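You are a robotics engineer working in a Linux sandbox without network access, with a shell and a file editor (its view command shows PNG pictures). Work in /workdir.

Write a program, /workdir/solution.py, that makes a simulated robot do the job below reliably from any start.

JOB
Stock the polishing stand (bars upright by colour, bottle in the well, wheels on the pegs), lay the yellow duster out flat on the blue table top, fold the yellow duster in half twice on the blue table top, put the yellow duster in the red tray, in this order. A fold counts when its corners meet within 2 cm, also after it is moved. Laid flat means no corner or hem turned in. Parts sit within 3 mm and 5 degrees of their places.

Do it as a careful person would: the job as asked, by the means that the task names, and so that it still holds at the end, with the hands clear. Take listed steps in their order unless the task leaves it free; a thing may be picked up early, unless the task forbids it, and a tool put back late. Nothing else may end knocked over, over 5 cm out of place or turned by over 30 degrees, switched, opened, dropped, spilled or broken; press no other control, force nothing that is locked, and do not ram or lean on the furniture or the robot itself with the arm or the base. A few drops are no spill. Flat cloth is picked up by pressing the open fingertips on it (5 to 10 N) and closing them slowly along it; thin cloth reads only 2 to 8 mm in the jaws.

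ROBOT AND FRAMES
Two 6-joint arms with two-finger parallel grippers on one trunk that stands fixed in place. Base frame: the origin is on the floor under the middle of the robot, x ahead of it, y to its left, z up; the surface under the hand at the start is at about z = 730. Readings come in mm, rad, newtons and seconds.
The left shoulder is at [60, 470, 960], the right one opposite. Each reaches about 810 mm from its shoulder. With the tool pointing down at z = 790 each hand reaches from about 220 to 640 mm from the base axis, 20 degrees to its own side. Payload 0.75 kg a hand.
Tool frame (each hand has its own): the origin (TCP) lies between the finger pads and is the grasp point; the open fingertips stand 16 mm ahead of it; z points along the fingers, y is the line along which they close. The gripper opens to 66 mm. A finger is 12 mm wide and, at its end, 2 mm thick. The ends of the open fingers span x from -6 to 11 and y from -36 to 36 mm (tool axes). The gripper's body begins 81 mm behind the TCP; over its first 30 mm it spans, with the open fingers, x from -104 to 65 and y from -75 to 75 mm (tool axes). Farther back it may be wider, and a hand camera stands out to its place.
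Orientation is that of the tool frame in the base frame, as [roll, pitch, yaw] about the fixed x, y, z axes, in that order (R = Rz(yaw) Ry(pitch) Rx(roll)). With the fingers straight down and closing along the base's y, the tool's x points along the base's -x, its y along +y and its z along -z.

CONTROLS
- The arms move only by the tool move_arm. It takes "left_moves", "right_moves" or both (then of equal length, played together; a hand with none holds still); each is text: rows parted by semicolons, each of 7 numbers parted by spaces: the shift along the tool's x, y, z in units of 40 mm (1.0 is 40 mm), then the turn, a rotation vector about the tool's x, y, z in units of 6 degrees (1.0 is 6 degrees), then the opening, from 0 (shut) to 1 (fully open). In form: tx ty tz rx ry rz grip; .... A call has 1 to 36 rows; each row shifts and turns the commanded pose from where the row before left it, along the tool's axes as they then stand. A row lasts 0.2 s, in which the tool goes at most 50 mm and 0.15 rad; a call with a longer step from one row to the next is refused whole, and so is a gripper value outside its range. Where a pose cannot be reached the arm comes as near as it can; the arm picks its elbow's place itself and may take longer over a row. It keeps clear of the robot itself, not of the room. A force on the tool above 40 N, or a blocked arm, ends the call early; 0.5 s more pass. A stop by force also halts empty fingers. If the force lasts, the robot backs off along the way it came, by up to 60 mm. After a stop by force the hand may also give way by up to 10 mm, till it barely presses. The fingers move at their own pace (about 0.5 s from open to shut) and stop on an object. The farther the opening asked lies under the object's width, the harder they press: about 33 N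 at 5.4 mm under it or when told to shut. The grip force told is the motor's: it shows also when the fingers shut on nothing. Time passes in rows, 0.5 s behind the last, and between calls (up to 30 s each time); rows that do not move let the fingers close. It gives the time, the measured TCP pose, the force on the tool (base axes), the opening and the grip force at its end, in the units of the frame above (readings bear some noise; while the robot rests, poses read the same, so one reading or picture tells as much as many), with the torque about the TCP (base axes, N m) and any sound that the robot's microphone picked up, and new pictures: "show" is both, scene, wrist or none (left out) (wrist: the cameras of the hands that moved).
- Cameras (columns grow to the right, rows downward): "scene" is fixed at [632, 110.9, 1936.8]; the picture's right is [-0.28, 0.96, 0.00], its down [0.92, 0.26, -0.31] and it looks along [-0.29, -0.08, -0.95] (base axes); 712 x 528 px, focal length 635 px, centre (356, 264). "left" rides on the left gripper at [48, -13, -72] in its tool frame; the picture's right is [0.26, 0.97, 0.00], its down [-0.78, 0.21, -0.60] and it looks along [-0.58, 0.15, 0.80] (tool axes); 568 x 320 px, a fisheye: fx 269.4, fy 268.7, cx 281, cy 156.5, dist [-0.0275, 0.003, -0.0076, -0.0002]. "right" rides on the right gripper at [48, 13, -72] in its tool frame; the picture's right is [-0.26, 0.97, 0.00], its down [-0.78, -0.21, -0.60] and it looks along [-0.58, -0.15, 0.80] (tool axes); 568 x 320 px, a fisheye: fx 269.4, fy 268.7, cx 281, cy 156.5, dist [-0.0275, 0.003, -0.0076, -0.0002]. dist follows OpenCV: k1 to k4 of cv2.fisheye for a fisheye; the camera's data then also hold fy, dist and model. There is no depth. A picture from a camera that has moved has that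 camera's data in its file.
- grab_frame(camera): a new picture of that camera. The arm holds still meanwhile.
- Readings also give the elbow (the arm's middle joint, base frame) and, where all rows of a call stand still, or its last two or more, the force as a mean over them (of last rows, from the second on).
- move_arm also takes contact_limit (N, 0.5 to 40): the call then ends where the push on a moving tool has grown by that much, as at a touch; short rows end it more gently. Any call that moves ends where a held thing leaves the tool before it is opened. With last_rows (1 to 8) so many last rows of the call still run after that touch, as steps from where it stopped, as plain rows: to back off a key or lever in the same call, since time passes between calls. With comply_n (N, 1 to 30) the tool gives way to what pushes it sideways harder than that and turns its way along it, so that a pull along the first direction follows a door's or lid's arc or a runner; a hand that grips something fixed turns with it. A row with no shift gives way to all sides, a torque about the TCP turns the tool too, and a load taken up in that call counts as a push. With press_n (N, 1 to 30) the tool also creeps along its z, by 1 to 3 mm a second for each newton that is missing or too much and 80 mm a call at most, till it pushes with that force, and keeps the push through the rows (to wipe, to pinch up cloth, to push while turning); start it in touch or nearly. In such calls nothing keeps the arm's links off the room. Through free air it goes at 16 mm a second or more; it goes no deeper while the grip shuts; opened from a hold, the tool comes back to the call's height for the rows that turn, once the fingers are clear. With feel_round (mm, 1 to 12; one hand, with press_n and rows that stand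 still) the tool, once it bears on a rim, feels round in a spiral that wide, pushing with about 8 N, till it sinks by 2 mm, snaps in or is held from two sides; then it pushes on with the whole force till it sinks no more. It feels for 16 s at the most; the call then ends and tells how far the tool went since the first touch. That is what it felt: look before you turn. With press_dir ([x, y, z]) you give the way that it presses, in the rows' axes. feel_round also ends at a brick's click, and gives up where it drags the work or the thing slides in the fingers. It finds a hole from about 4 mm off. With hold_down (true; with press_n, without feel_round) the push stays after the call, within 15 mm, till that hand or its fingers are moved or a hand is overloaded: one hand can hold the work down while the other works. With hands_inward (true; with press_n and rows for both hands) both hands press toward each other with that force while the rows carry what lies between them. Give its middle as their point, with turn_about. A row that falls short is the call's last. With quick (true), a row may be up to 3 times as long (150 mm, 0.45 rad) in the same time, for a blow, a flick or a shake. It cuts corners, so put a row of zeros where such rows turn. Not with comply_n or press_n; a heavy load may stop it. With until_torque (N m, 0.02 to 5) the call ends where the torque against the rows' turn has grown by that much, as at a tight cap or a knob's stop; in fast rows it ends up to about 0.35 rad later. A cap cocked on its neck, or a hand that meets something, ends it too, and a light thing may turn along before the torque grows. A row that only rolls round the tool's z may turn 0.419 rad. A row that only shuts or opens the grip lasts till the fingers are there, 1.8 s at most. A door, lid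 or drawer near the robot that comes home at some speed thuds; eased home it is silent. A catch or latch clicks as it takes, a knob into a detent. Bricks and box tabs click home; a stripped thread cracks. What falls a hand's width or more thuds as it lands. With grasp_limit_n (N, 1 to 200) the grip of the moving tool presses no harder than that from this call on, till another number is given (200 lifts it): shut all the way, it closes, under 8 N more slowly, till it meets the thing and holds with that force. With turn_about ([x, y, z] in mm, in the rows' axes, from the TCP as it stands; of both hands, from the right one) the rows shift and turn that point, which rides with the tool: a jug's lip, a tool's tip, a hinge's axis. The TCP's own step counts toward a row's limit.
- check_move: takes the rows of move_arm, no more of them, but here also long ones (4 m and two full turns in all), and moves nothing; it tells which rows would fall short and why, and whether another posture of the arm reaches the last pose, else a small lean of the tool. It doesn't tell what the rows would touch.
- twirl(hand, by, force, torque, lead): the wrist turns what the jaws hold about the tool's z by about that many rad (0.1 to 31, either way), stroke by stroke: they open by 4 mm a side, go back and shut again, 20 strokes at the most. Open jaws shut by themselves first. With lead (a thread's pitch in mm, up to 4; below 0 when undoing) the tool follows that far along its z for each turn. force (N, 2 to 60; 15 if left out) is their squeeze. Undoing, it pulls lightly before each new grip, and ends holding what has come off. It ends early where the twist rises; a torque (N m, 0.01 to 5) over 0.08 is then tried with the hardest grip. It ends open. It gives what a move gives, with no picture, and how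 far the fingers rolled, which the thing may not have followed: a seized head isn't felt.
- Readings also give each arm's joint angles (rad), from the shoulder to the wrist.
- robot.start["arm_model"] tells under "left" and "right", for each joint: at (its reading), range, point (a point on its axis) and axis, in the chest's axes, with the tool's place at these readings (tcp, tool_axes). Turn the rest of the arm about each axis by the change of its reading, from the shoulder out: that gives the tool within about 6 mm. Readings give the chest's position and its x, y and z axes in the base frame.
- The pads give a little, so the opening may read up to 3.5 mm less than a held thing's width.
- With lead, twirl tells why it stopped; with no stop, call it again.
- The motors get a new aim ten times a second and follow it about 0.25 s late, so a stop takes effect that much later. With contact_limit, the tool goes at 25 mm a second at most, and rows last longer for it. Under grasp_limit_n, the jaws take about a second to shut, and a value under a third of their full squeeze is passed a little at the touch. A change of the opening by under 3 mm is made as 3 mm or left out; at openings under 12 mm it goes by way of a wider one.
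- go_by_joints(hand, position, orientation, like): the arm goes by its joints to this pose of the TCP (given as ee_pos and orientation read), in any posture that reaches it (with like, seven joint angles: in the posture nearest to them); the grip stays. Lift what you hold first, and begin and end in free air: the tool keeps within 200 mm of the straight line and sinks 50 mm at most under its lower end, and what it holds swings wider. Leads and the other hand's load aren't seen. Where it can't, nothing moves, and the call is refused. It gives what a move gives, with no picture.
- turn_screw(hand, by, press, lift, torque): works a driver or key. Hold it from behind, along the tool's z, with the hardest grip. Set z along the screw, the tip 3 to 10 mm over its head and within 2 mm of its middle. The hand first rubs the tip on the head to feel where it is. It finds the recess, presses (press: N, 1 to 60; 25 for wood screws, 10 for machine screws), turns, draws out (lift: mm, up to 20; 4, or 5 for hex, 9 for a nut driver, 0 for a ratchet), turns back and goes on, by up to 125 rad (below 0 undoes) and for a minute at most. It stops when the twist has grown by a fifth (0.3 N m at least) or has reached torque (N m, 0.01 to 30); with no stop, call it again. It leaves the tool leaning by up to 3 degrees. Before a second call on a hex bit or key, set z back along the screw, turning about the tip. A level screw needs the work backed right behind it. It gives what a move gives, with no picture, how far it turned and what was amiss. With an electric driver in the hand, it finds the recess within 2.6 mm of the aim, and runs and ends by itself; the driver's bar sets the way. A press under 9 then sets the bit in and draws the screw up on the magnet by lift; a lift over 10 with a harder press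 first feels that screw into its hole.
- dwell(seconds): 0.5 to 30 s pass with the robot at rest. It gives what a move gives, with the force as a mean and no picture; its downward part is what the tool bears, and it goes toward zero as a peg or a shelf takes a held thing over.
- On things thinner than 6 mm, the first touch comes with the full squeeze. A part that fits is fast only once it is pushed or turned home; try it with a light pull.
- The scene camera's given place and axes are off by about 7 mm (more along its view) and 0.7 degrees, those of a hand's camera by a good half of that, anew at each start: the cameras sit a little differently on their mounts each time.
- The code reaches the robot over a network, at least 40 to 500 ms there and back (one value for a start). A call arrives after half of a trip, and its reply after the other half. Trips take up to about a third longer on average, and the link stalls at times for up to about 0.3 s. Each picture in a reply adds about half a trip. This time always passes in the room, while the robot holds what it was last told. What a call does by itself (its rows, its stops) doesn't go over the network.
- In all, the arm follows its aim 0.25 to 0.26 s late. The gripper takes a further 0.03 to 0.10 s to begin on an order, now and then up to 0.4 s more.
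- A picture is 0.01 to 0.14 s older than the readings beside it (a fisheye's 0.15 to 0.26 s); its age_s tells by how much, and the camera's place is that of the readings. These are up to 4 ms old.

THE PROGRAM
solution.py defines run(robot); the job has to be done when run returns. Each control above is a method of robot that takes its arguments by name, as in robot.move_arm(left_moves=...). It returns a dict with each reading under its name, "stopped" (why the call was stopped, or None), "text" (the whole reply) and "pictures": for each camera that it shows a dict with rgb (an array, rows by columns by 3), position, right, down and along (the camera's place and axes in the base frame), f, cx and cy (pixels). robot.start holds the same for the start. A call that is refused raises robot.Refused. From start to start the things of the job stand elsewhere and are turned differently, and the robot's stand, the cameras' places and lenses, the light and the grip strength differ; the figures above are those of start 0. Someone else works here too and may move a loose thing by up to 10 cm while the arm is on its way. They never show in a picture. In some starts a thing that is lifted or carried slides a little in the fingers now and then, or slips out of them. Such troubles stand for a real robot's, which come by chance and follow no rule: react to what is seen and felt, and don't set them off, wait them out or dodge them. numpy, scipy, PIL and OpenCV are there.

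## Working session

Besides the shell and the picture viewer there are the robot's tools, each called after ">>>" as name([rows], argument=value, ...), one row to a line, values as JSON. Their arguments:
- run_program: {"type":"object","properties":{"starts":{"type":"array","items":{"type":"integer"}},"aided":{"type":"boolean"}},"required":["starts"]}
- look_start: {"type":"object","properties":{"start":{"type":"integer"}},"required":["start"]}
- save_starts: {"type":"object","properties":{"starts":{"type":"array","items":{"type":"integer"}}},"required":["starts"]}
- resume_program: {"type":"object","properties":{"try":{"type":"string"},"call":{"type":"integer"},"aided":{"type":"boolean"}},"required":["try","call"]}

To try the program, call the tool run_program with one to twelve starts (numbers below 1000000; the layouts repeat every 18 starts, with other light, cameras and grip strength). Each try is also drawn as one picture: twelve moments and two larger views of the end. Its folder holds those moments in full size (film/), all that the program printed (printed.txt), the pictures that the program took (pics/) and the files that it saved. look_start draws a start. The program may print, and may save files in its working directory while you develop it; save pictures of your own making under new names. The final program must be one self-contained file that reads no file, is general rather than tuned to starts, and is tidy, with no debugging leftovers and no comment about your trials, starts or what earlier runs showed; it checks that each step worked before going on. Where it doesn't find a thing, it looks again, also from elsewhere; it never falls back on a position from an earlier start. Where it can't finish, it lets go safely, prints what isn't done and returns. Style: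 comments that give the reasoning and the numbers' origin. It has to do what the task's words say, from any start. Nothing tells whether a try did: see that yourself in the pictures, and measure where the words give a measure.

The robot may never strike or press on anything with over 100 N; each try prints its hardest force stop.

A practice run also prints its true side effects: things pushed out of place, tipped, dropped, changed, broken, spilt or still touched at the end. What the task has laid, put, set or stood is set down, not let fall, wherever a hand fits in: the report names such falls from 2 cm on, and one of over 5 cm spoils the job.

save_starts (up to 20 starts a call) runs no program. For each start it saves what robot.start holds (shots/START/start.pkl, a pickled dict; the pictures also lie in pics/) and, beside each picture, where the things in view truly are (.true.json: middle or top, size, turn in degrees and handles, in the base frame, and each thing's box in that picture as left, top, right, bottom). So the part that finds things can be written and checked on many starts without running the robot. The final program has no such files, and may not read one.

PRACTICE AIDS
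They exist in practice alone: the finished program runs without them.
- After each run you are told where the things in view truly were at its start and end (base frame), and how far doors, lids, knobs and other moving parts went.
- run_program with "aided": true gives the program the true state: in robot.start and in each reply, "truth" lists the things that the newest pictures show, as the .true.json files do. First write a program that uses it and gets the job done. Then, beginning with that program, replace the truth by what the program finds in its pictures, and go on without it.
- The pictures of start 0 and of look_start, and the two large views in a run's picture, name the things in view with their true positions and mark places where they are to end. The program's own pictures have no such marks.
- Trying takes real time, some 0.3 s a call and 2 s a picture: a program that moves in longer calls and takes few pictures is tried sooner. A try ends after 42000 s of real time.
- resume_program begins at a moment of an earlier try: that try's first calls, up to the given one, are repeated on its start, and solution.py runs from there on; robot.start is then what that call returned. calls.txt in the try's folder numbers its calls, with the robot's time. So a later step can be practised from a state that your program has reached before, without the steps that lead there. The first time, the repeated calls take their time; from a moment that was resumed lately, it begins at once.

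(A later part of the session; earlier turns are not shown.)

View /workdir/v/a.png

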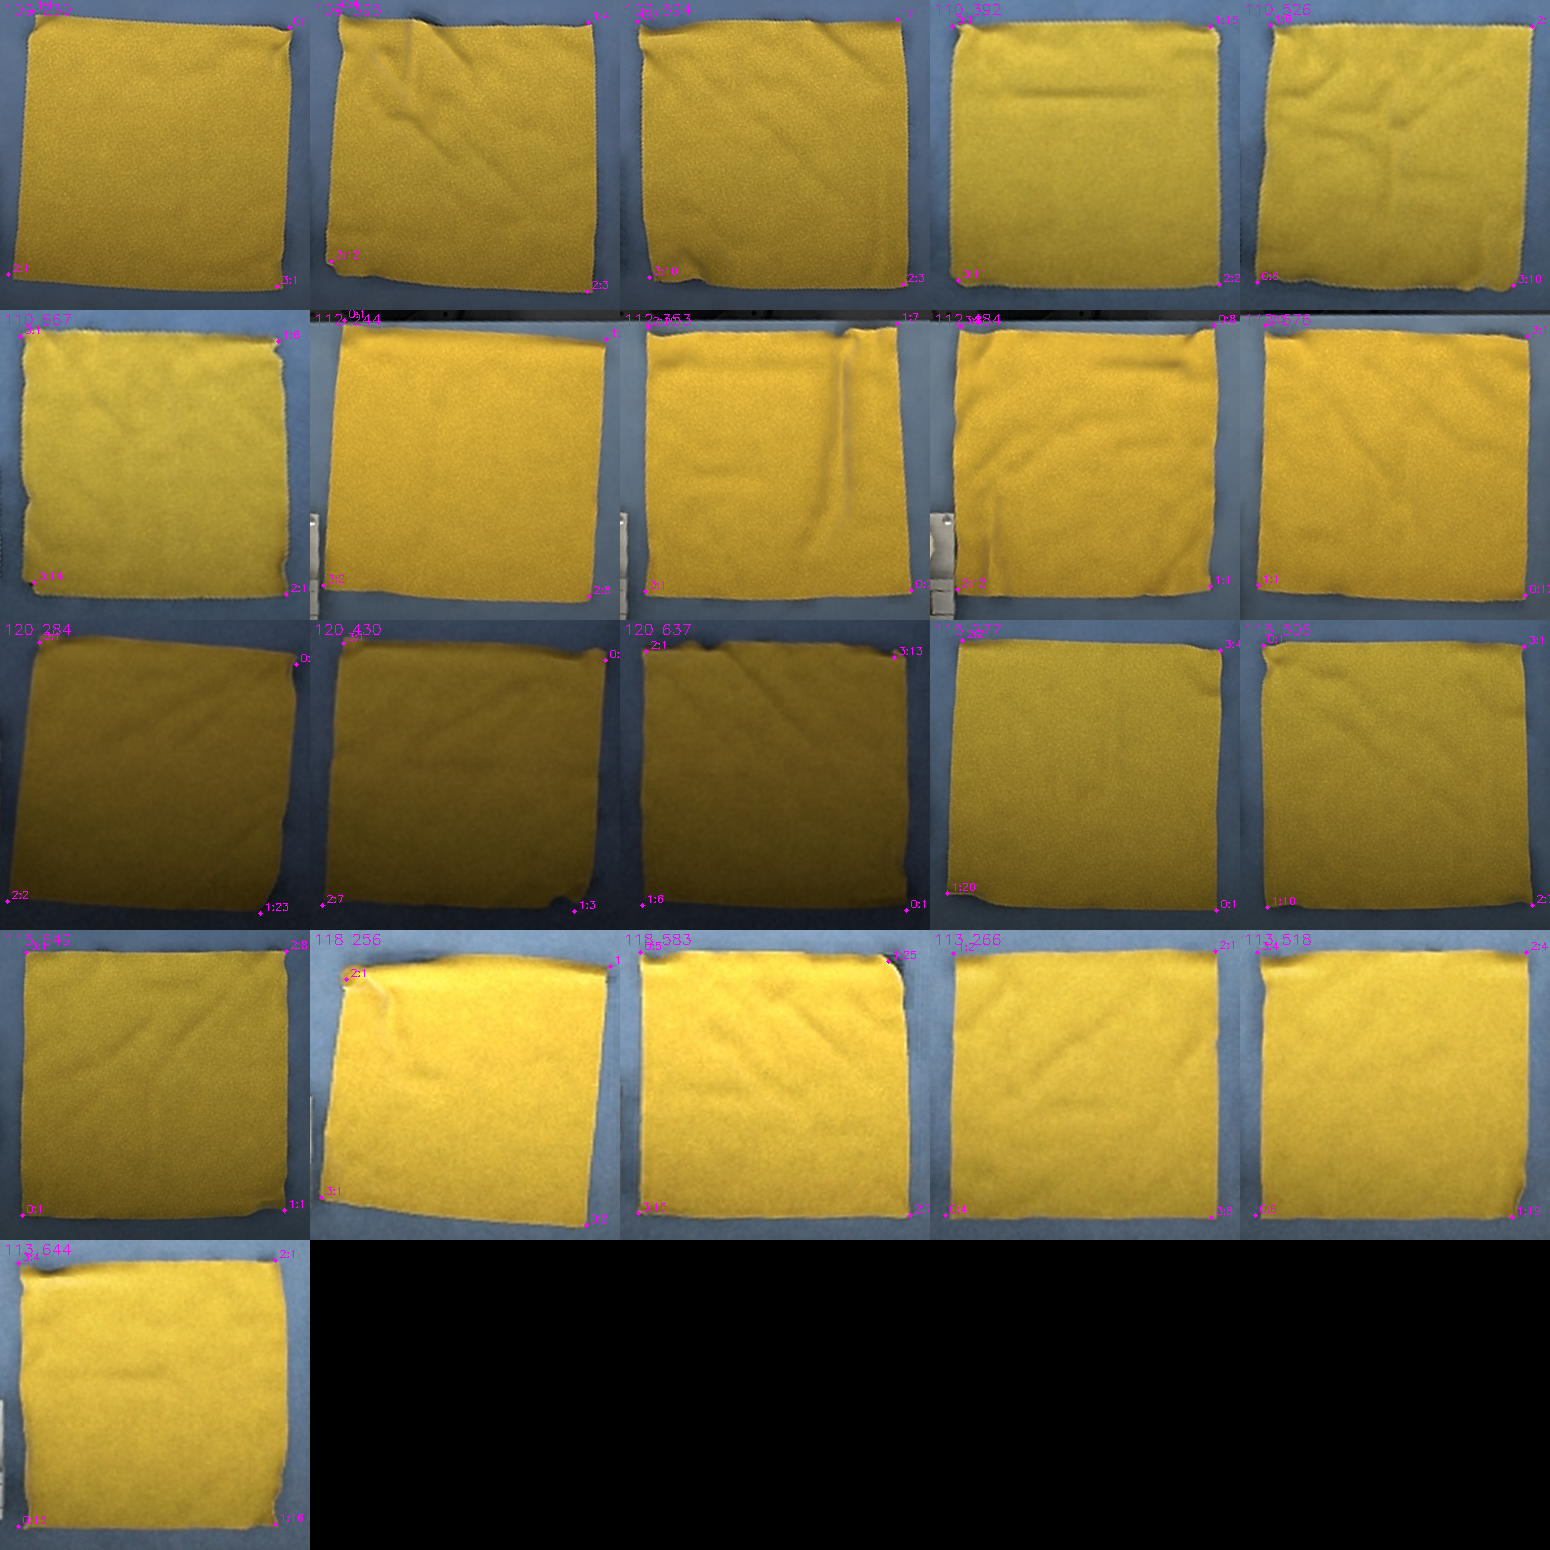

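```bash
cd /workdir/dev && cat > t100.py <<'E'
from off import *
import glob,re
for d in sorted(glob.glob('/workdir/runs/%s_start*'%sys.argv[1])):
    L=open(d+'/out.txt').read().split('\n'); last=''
    for i,l in enumerate(L):
        if 'DOING' in l: last=l.split()[-1]
        if 'SPREAD?' in l and 'CLOTH' in l: n0=int(l[1:].split()[0])
        if '] FLAT' in l:
            v=load('%s/v%03d.pkl'%(d,n0)); t=[t for t in v.truth if t['name']=='yellow duster'][0]; C=np.array(t['own_corners'])-(0,0,730); c=cloth_in(v); m,a,size=c.frame(); A=np.array([a,left_of(a)]); loc=(C[:,:2]-m)@A.T
            S=((-1,-1),(1,-1),(1,1),(-1,1))
            o=[np.argmax(loc@s) for s in S]   # L1..L4
            P=np.array([c.outline[np.argmax((c.outline-m)@A.T@s)] for s in S]); Q=c.quad(); Q=Q[[np.argmax((Q-m)@A.T@s) for s in S]]
            f=lambda x:','.join('%d'%round(y) for y in x)
            print(d[-3:],last[-4:].rjust(4),'z',f(C[o,2]).ljust(11),'side',f([norm(C[o[k]]-C[o[k-3]])-292 for k in range(4)]).ljust(15),'dg',f([norm(C[o[k]]-C[o[k+2]])-413 for k in (0,1)]).ljust(7),'| tips',f(sides_of(P)-292).ljust(15),f(norm(P[:2]-P[2:])-413).ljust(8),'quad',f(sides_of(Q)-292).ljust(15),f(norm(Q[:2]-Q[2:])-413).ljust(8),'area %.3f'%(c.area/292**2),t.get('lies_open'))
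E
python3 t100.py 163; cd ..; python3 dev/seq.py 163 | cut -c1-330
```

```text
108 TWLF z 1,6,2,1     side -2,0,-9,5       dg -3,-2   | tips -4,-4,-10,0     -6,-7    quad 1,-4,-1,5       -1,1     area 1.006 0.99
109  TWL z 1,1,1,1     side -1,5,-7,-8      dg -7,-1   | tips -2,1,-10,-13    -11,-7   quad 1,2,-1,-3       -1,0     area 0.998 0.98
109 TTWI z 4,12,3,4    side -17,-11,3,-16   dg 0,-29   | tips -21,-2,0,-17    -5,-24   quad -10,4,2,-18     -4,-12   area 0.972 0.95
109 LILI z 7,10,3,1    side -12,-15,-1,-7   dg -4,-21  | tips -16,-16,-4,-8   -7,-24   quad -9,-8,0,-5      -1,-16   area 0.983 0.95
110 LIOL z 1,11,2,15   side -13,-3,-10,-13  dg -4,-24  | tips -16,-1,-16,-11  -14,-18  quad -8,4,-1,-1      -1,-3    area 0.999 0.97
110 WWTW z 6,6,10,11   side -10,-13,-8,-7   dg -24,-3  | tips -20,-12,-7,-12  -30,-6   quad -14,1,-5,-6     -17,0    area 0.971 0.95
110 TTWI z 1,14,16,6   side -20,-18,-16,-9  dg -9,-36  | tips -7,-18,-15,-19  -10,-32  quad -1,-1,-8,-10    0,-14    area 0.977 0.96
112 TWIL z 1,2,8,1     side 0,0,-7,-3       dg -7,0    | tips -4,-4,-12,-6    -10,-8   quad -6,3,-4,0       -4,-1    area 1.004 0.99
112 TTWL z 10,1,7,7    side -4,-1,0,-20     dg -7,-10  | tips -6,-4,0,-21     -9,-13   quad -3,-5,0,-19     -5,-14   area 0.968 0.94
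112 TTWW z 8,12,1,8    side -4,-14,-7,-14   dg -18,-9  | tips -5,-18,-7,-16   -21,-11  quad 2,-18,-8,-3     -11,-9   area 0.965 0.95
112 IOIL z 5,1,12,16   side -7,0,-11,-5     dg -3,-14  | tips -14,-2,-10,-5   -9,-13   quad -4,4,1,-1       2,-2     area 0.996 0.98
113 TWWI z 2,4,8,1     side -4,0,-1,-4      dg -8,2    | tips -9,-2,-4,-8     -12,-4   quad -1,1,3,-5       -7,5     area 0.997 0.98
113 TTLI z 4,6,19,4    side -4,-12,-5,3     dg -14,1   | tips -9,-15,-7,-2    -17,-6   quad -1,-3,3,-2      -6,4     area 0.997 0.97
113 TWWI z 4,15,16,1   side -7,-12,-6,-9    dg -14,-10 | tips -8,-20,-6,-13   -17,-16  quad -7,-18,2,-4     -13,-6   area 0.977 0.96
115 WWLI z 2,20,1,4    side -14,2,-6,-8     dg -5,-14  | tips -19,2,-11,-7    -10,-15  quad -1,5,0,-2       -1,1     area 0.998 0.99
115 IWLI z 1,10,7,1    side -5,-2,-7,-5     dg -2,-11  | tips -8,-2,-10,-10   -7,-14   quad 0,1,-6,-3       1,-6     area 0.989 0.96
115 TTWI z 1,1,1,8     side -2,-4,-9,-7     dg -11,-4  | tips -5,-6,-10,-11   -15,-7   quad 1,0,-3,-4       -5,1     area 0.990 0.97
116 !ILI z 1,3,1,1     side 0,2,-4,-7       dg 0,-6    | tips -4,-5,-7,-12    -8,-12   quad -4,4,-2,-2      -1,-2    area 0.992 0.99
118 WL!L z 1,1,2,1     side -50,2,-6,-2     dg -35,-5  | tips -40,-3,-8,-7    -28,-13  quad -39,1,-2,-4     -29,-2   area 0.963 0.95
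118 OIWI z 5,15,7,25   side -9,3,-12,-16    dg 1,-26   | tips -14,0,-16,-14   -6,-25   quad -1,5,-8,-7      0,-8     area 0.989 0.96
120 L!LI z 1,2,23,16   side -5,-12,-19,-7   dg -29,-2  | tips -5,-18,-12,-16  -30,-7   quad 1,0,-6,-2       -11,6    area 0.990 0.97
120 LILI z 1,7,3,1     side -4,-16,-14,-3   dg -24,-3  | tips -5,-13,-19,-8   -27,-5   quad -8,0,-13,2      -10,-4   area 0.980 0.96
120 WFIL z 1,6,1,13    side -13,-2,-13,-18  dg -8,-25  | tips -21,-8,-21,-8   -15,-26  quad -12,-7,-7,-5    -9,-14   area 0.969 0.95
121   TL z 1,1,4,1     side -6,3,-8,1       dg -5,-2   | tips -10,-2,-12,-3   -12,-7   quad 2,2,1,0         0,4      area 1.005 0.98
123 TLLL z 2,8,1,1     side -6,4,-1,-11     dg -8,-2   | tips -5,3,-4,-13     -9,-5    quad -1,6,-1,-3      1,-1     area 1.001 0.98
123 LIFI z 9,6,1,1     side -18,-4,0,-4     dg -7,-12  | tips -22,-4,-2,-6    -7,-16   quad -7,-3,3,2       -2,-2    area 0.998 0.97
123 TWIL z 15,6,10,1   side -15,-3,-11,-15  dg -27,-4  | tips -6,-8,-9,-16    -20,-8   quad 1,2,-2,-3       -5,3     area 0.982 0.97
108 29T62W83L93F101 FLAT26T!26R24W!25W22T16T25T31T29T32T27T29T33T33T44T30T27T26T31T37T35F25I25
109 28T47W76L100 FLAT26T30T43T33T25T40T35T50T60W96I97 FLAT26T25T25T37W50W60F96I95L96I95L98I98 FLAT
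110 30T!31T49R52W77W!75W99I100F!100I100F77I77L100I101O56L100 FLAT26T24R24W16W30T52W97 FLAT54T40R41W54L46T44W61T33T50W98I98 FLAT49
111 29T60T64W79F68I68R68L!68R68L94I94L96I98O!55R53I53W59T!59T43T52T59W67T48T39T41T40T76F69I69L99I100L94I95O53I54L98I98L98I98O64
112 29T49W90I90L100 FLAT26T38T52W94L!97 FLAT28T14T35W56T31T44W58W96 FLAT28T42W59L92L99I98L96I96O56I55L100 FLAT
113 29T44T39T40W46W99I100 FLAT26T36T57T59R56T60T42T54W66W63W67W67T42T58T72L99I100 FLAT26T29T!29T36W46W98I98 FLAT28T44F28
115 30T40W45W82L99I100 FLAT27T23T22T31W26T38T34T34T40W81F71I70W82L99I99 FLAT26T22T22T55T54T35T68W99I99 FLAT
116 30T50W77L94I94F!93I93L96I99 FLAT28T23T33T40T48W!49W65T54W67T40T48T34W53T47T55T46T37T33T37T44W47T46W49T49W51
118 26T57W85L!86L96 FLAT49T46T45T48W!32T49W44T40T40T31T28T44R47W57T49W84F85L97I97L98I98O58I58W99I99 FLAT
120 27T33T39T32T47W89L!87L99I99 FLAT28T47T33T36T44W76L92I92L97I98 FLAT27T24T25T22T22T41T34T47T52R52W59F73I72L97 FLAT
121 31T59L100 FLAT28T23T!24T24T36T36T32T26T44T44T33T!34T32T28R29T43T38T40T34T36T37T37T53W64T36W52L53L52T60T52T52T46T38T44T69
123 30T73L78L82L100 FLAT25T30T34W47T42W70W!71L91I93F100I100 FLAT26T26T38T40W!40W!40T34T36T40T48W50T47W85I85L98 FLAT25
```

```bash
cd /workdir; ls sim; sed -n 1,40p sim/r1.py | cut -c1-200
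```

```text
MUJOCO_LOG.TXT
a.txt
an.py
b.txt
cl.py
cl_mj.py
e0.py
e1.py
e2.py
e3.py
e4.py
e5.py
err1.txt
err2.txt
j1.log
j1.py
j10.log
j10.py
j11.log
j11.py
j12.py
j13.py
j2.log
j2.py
j3.log
j3.py
j4.log
j4.py
j5.log
j5.py
j5a.log
j6.log
j6.py
j7.log
j7.py
j8.log
j8.py
j9.log
j9.py
q1.py
q2.py
r1.py
rig.py
st
sweep.py
"""plan R on the model"""
from rig import *
import io,contextlib,pickle,json
lib.peek=lambda *a:None; lib.cloth_in=lambda c,h:c; Cloth.view=property(lambda c:c)
def strip(k,ck='163_start109/ck249.pkl'):
    g=np.random.default_rng(k); mu=round(g.uniform(.55,.9),2); P=dict(c=[13,14,15,16,17,18][k//2%6],yld=85,mut=mu,muc=mu,b=0.,thick=2.2); r=Rig(ck,**P); w,s=r.w,r.s; w.settle=lambda *a:0; r.park()
    F=s.x0*1000@rot_z(k%2*np.pi/2).T; x0=max(322,w.tray.p[0]-100)-13; rim=w.tray.p[1]-105; oh=g.uniform(21,27); t=146-F[:,1]   # t from the left end
    z=np.interp(t,(0,oh+6,oh+75),(27,27,0)); y=rim+oh-t+np.interp(t,(oh+6,oh+75),(0,5.5)); u=np.abs(F[:,0])
    X=np.c_[x0+u,y,z+1.4+np.where(u<1,1.5,3.0*(F[:,0]>0))]; 
    s.th[:]=0
    for a in np.linspace(0,3.0,8):
        s.setX(np.c_[np.where(F[:,0]>0,-u*np.cos(a),u),F[:,1],np.where(F[:,0]>0,u*np.sin(a),0)]); s.bend()
    s.setX(X); s.bend(); s.rest+=g.normal(0,8*DEG,len(s.rest)); s.P['air']=20; s.row({},0.5); s.P['air']=.5; r.F=F
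    return r,P
def state(r):
    r.park(); r.s.row({},0.4); X=r.s.X(); F=r.F; at_=lambda a,b:X[norm(F[:,:2]-(a,b)).argmin()]; C=r.s.corners()
    return dict(gap=round(norm(C[:,None]-C).max()),M=np.round(at_(0,146)-at_(0,-146)).astype(int).tolist(),L4=np.round(at_(-146,146)-at_(-146,-146)).astype(int).tolist(),L3=np.round(at_(146,146)-at_(-
if __name__=='__main__':
    film=[]
    for k in eval(sys.argv[1]):
        r,P=strip(k); w=r.w; r.every=7; r.view=dict(az=20,el=30,scale=1.2,centre=np.array([390,100,50]))
        try: w.fold_second(w.duster())
        except Lost: print('lost')
        print(P,state(r),time.time()-T0); r.snap(); film+=r.film[1::1][:7]+r.film[-1:]
    show(film,8,0.48,out='/workdir/v/%s.png'%sys.argv[2])
```

```bash
cd /workdir && for s in 111 110 116 120; do grep -E "SPREAD\?|RECT|DOING|FLAT" runs/163_start$s/out.txt | awk '/FLAT/{exit} {print}' | sed -E 's/ [0-9]+s [0-9]+w\]//; s/\] [0-9.]+ \[.*//; s/ top.*//; s/DOING .*(.)$/-> \1/; s/, /,/g; s/SPREAD\? CLOTH//; s/^\[[0-9]+ (RECT|->)/\1/' | paste - - - | tail -12 | cut -c1-170; echo; done
```

```text
[635  [[441,360,13],[452,93,6],[265,80,12],[271,362,11]]	RECT [204.3 293.9] [6.5 1.4 5.1 3.5	-> L
[652  [[560,387,1],[543,116,1],[285,82,13],[280,359,16]]	RECT [293.7 292.5] [ 1.8 10.7  0.3 22.9	-> I
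[664  [[562,383,1],[541,112,1],[285,81,13],[273,363,12]]	RECT [292.4 294.9] [ 1.3  6.5  0.8 22.4	-> L
[681  [[559,365,1],[525,94,1],[288,81,7],[276,357,14]]	RECT [281.1 292.9] [ 5.   7.2 22.2  1.9	-> I
[688  [[561,361,1],[524,92,1],[283,80,6],[276,356,14]]	RECT [281.4 295. ] [ 4.9  9.3 22.4  1.6	-> O
[705  [[291,332,12],[362,62,20],[400,90,2],[355,363,13]]	RECT [151.2 314. ] [ 2.6 54.7 18.7  0.7	-> I
[712  [[289,329,11],[359,49,16],[408,91,2],[357,362,14]]	RECT [160. 294.] [2.6 1.3 5.2 5.5	-> L
[729  [[285,374,8],[284,89,14],[574,75,3],[500,333,4]]	RECT [294.3 294.8] [ 2.3  6.3  3.1 36.1	-> I
[736  [[286,375,8],[284,89,14],[574,75,1],[500,327,3]]	RECT [294.6 293.7] [ 2.7  6.   3.1 40.5	-> L
[753  [[286,374,8],[278,94,1],[560,62,3],[500,324,2]]	RECT [295.2 294.3] [ 3.5 17.9  3.3 36.2	-> I
[765  [[288,375,7],[273,87,2],[560,62,2],[499,318,2]]	RECT [294.9 293.8] [ 4.   9.7  3.2 39.7	-> O
[782  [[363,373,10],[352,96,14],[282,62,1],[272,347,12]]	RECT [182.8 302.5] [10.2  5.   3.5  1.4	

[243  [[533,123,1],[328,232,1],[265,-16,1],[530,-3,1]]	RECT [291.9 226.2] [14.8 10.4 19.5  5.4	-> W
[260  [[529,121,1],[330,232,1],[259,-19,2],[511,-7,1]]	RECT [286.7 226.6] [24.9 12.3 17.6  3.3	-> W
[277  [[537,-21,1],[541,274,1],[261,264,19],[263,11,1]]	RECT [291.2 293.8] [11.9 16.2  2.5  4. 	-> I
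[289  [[537,-21,1],[542,274,1],[259,280,1],[260,9,1]]	RECT [292.9 294. ] [ 5.5 14.8  2.5  3.6	-> F
[298  [[541,-16,1],[543,273,1],[256,277,1],[267,3,1]]	RECT [291.4 293. ] [ 7.4 14.3  1.6  2.8	-> I
[305  [[541,-16,1],[543,273,1],[256,277,1],[268,4,1]]	RECT [291.4 292.9] [ 7.4 15.7  2.   3.2	-> F
[322  [[498,-32,1],[505,248,1],[277,253,1],[293,-22,1]]	RECT [223.9 295.6] [ 8.7  5.3 14.6 13.2	-> I
[329  [[498,-32,1],[505,248,1],[277,253,1],[295,-23,1]]	RECT [223.6 295.5] [ 8.7  5.3 13.4 13.1	-> L
[346  [[539,-38,4],[544,242,1],[269,274,1],[269,-2,1]]	RECT [292.7 294.4] [ 3.9 11.9  4.3 13.9	-> I
[358  [[539,-38,4],[544,241,1],[269,274,1],[267,-1,1]]	RECT [293.3 294.6] [ 4.2 14.5  3.7 13.2	-> O
[375  [[289,-27,7],[297,256,12],[349,257,2],[354,-18,3]]	RECT [161.8 295.2] [9.7 2.9 5.2 2.2	-> L
[392  [[274,-18,1],[277,261,15],[558,276,2],[553,-13,11]]	RECT [291.8 294.9] [8.1 8.3 7.4 5.6	

[222  [[466,164,1],[401,97,40],[427,218,30],[536,281,1]]	RECT [191.1 184.5] [ 0.9  8.9 28.1 82. 	-> T
[233  [[399,104,1],[360,89,1],[529,237,1],[567,287,1]]	RECT [171.5 294.6] [ 1.1  7.6  4.6 17.9	-> W
[250  [[557,21,2],[271,34,1],[332,198,1],[582,237,4]]	RECT [286.4 231. ] [5.6 5.6 2.2 1.3	-> L
[267  [[298,95,1],[277,302,2],[563,293,1],[550,1,2]]	RECT [289. 291.] [ 9.7 13.7  4.2  4. 	-> I
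[274  [[301,96,1],[277,302,2],[563,293,1],[550,1,2]]	RECT [289.5 291.1] [ 8.7 14.9  4.6  4.1	-> F
[291  [[301,95,1],[267,293,1],[558,292,1],[545,1,3]]	RECT [290.4 289. ] [ 4.3 27.9  4.6  3.8	-> I
[298  [[305,97,1],[267,293,1],[559,293,1],[545,1,3]]	RECT [289.9 289.5] [ 4.3 31.9  3.9  4.3	-> L
[315  [[290,50,1],[272,283,1],[553,306,1],[568,13,3]]	RECT [288.  293.7] [ 4.7 10.7 15.4  4.8	-> I
[327  [[276,2,1],[267,287,1],[554,307,1],[568,13,3]]	RECT [290.4 293.9] [5.2 6.7 2.6 4.4	

[181  [[463,10,1],[443,-96,3],[366,31,16],[494,161,1]]	RECT [106.7 259.7] [ 61.9   3.4  29.2 247.5	-> T
[192  [[342,17,5],[520,209,7],[411,-26,22],[481,39,3]]	RECT [150.8 258.4] [68.3  3.8 17.6  2.9	-> T
[203  [[480,240,3],[346,9,5],[270,-58,12],[432,33,1]]	RECT [114.5 367.6] [51.6  7.8  1.3 20.2	-> T
[214  [[503,254,19],[320,47,1],[343,-93,1],[397,9,4]]	RECT [2898.5  135.6] [2545.9   43.5    7.2 2550.2	-> T
[225  [[349,-80,3],[424,191,21],[471,254,7],[346,12,1]]	RECT [136.2 337. ] [14.2  4.9  8.1  7.8	-> W
[242  [[285,-111,23],[360,89,2],[577,156,2],[552,-139,1]]	RECT [288.1 291.4] [46.1  9.6  5.   5.6	-> L
[259  [[252,-112,17],[355,87,2],[574,137,1],[512,-152,1]]	RECT [282.7 290.3] [52.9  4.   3.8  6.8	-> L
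[277  [[292,170,21],[562,138,26],[560,-136,2],[273,-106,1]]	RECT [292.1 293. ] [ 9.   6.1  5.  21.4	-> I
[284  [[298,178,16],[568,139,23],[558,-140,2],[273,-106,1]]	RECT [293.3 292.8] [ 7.8  7.2  5.2 13.5	
```

```bash
cd /workdir && python3 dev/tv.py 8 1.0 95,95 163_start108:tag=fold_second,into_tray 163_start109:tag=fold_second,into_tray 163_start112:272,289 163_start113:294,311,546,563 163_start115:tag=fold_second,into_tray 163_start116:tag=fold_second,into_tray 163_start121:tag=fold_second,into_tray 163_start123:tag=fold_second,into_tray 2>&1 | tail -3
```

```text
(no output)
```

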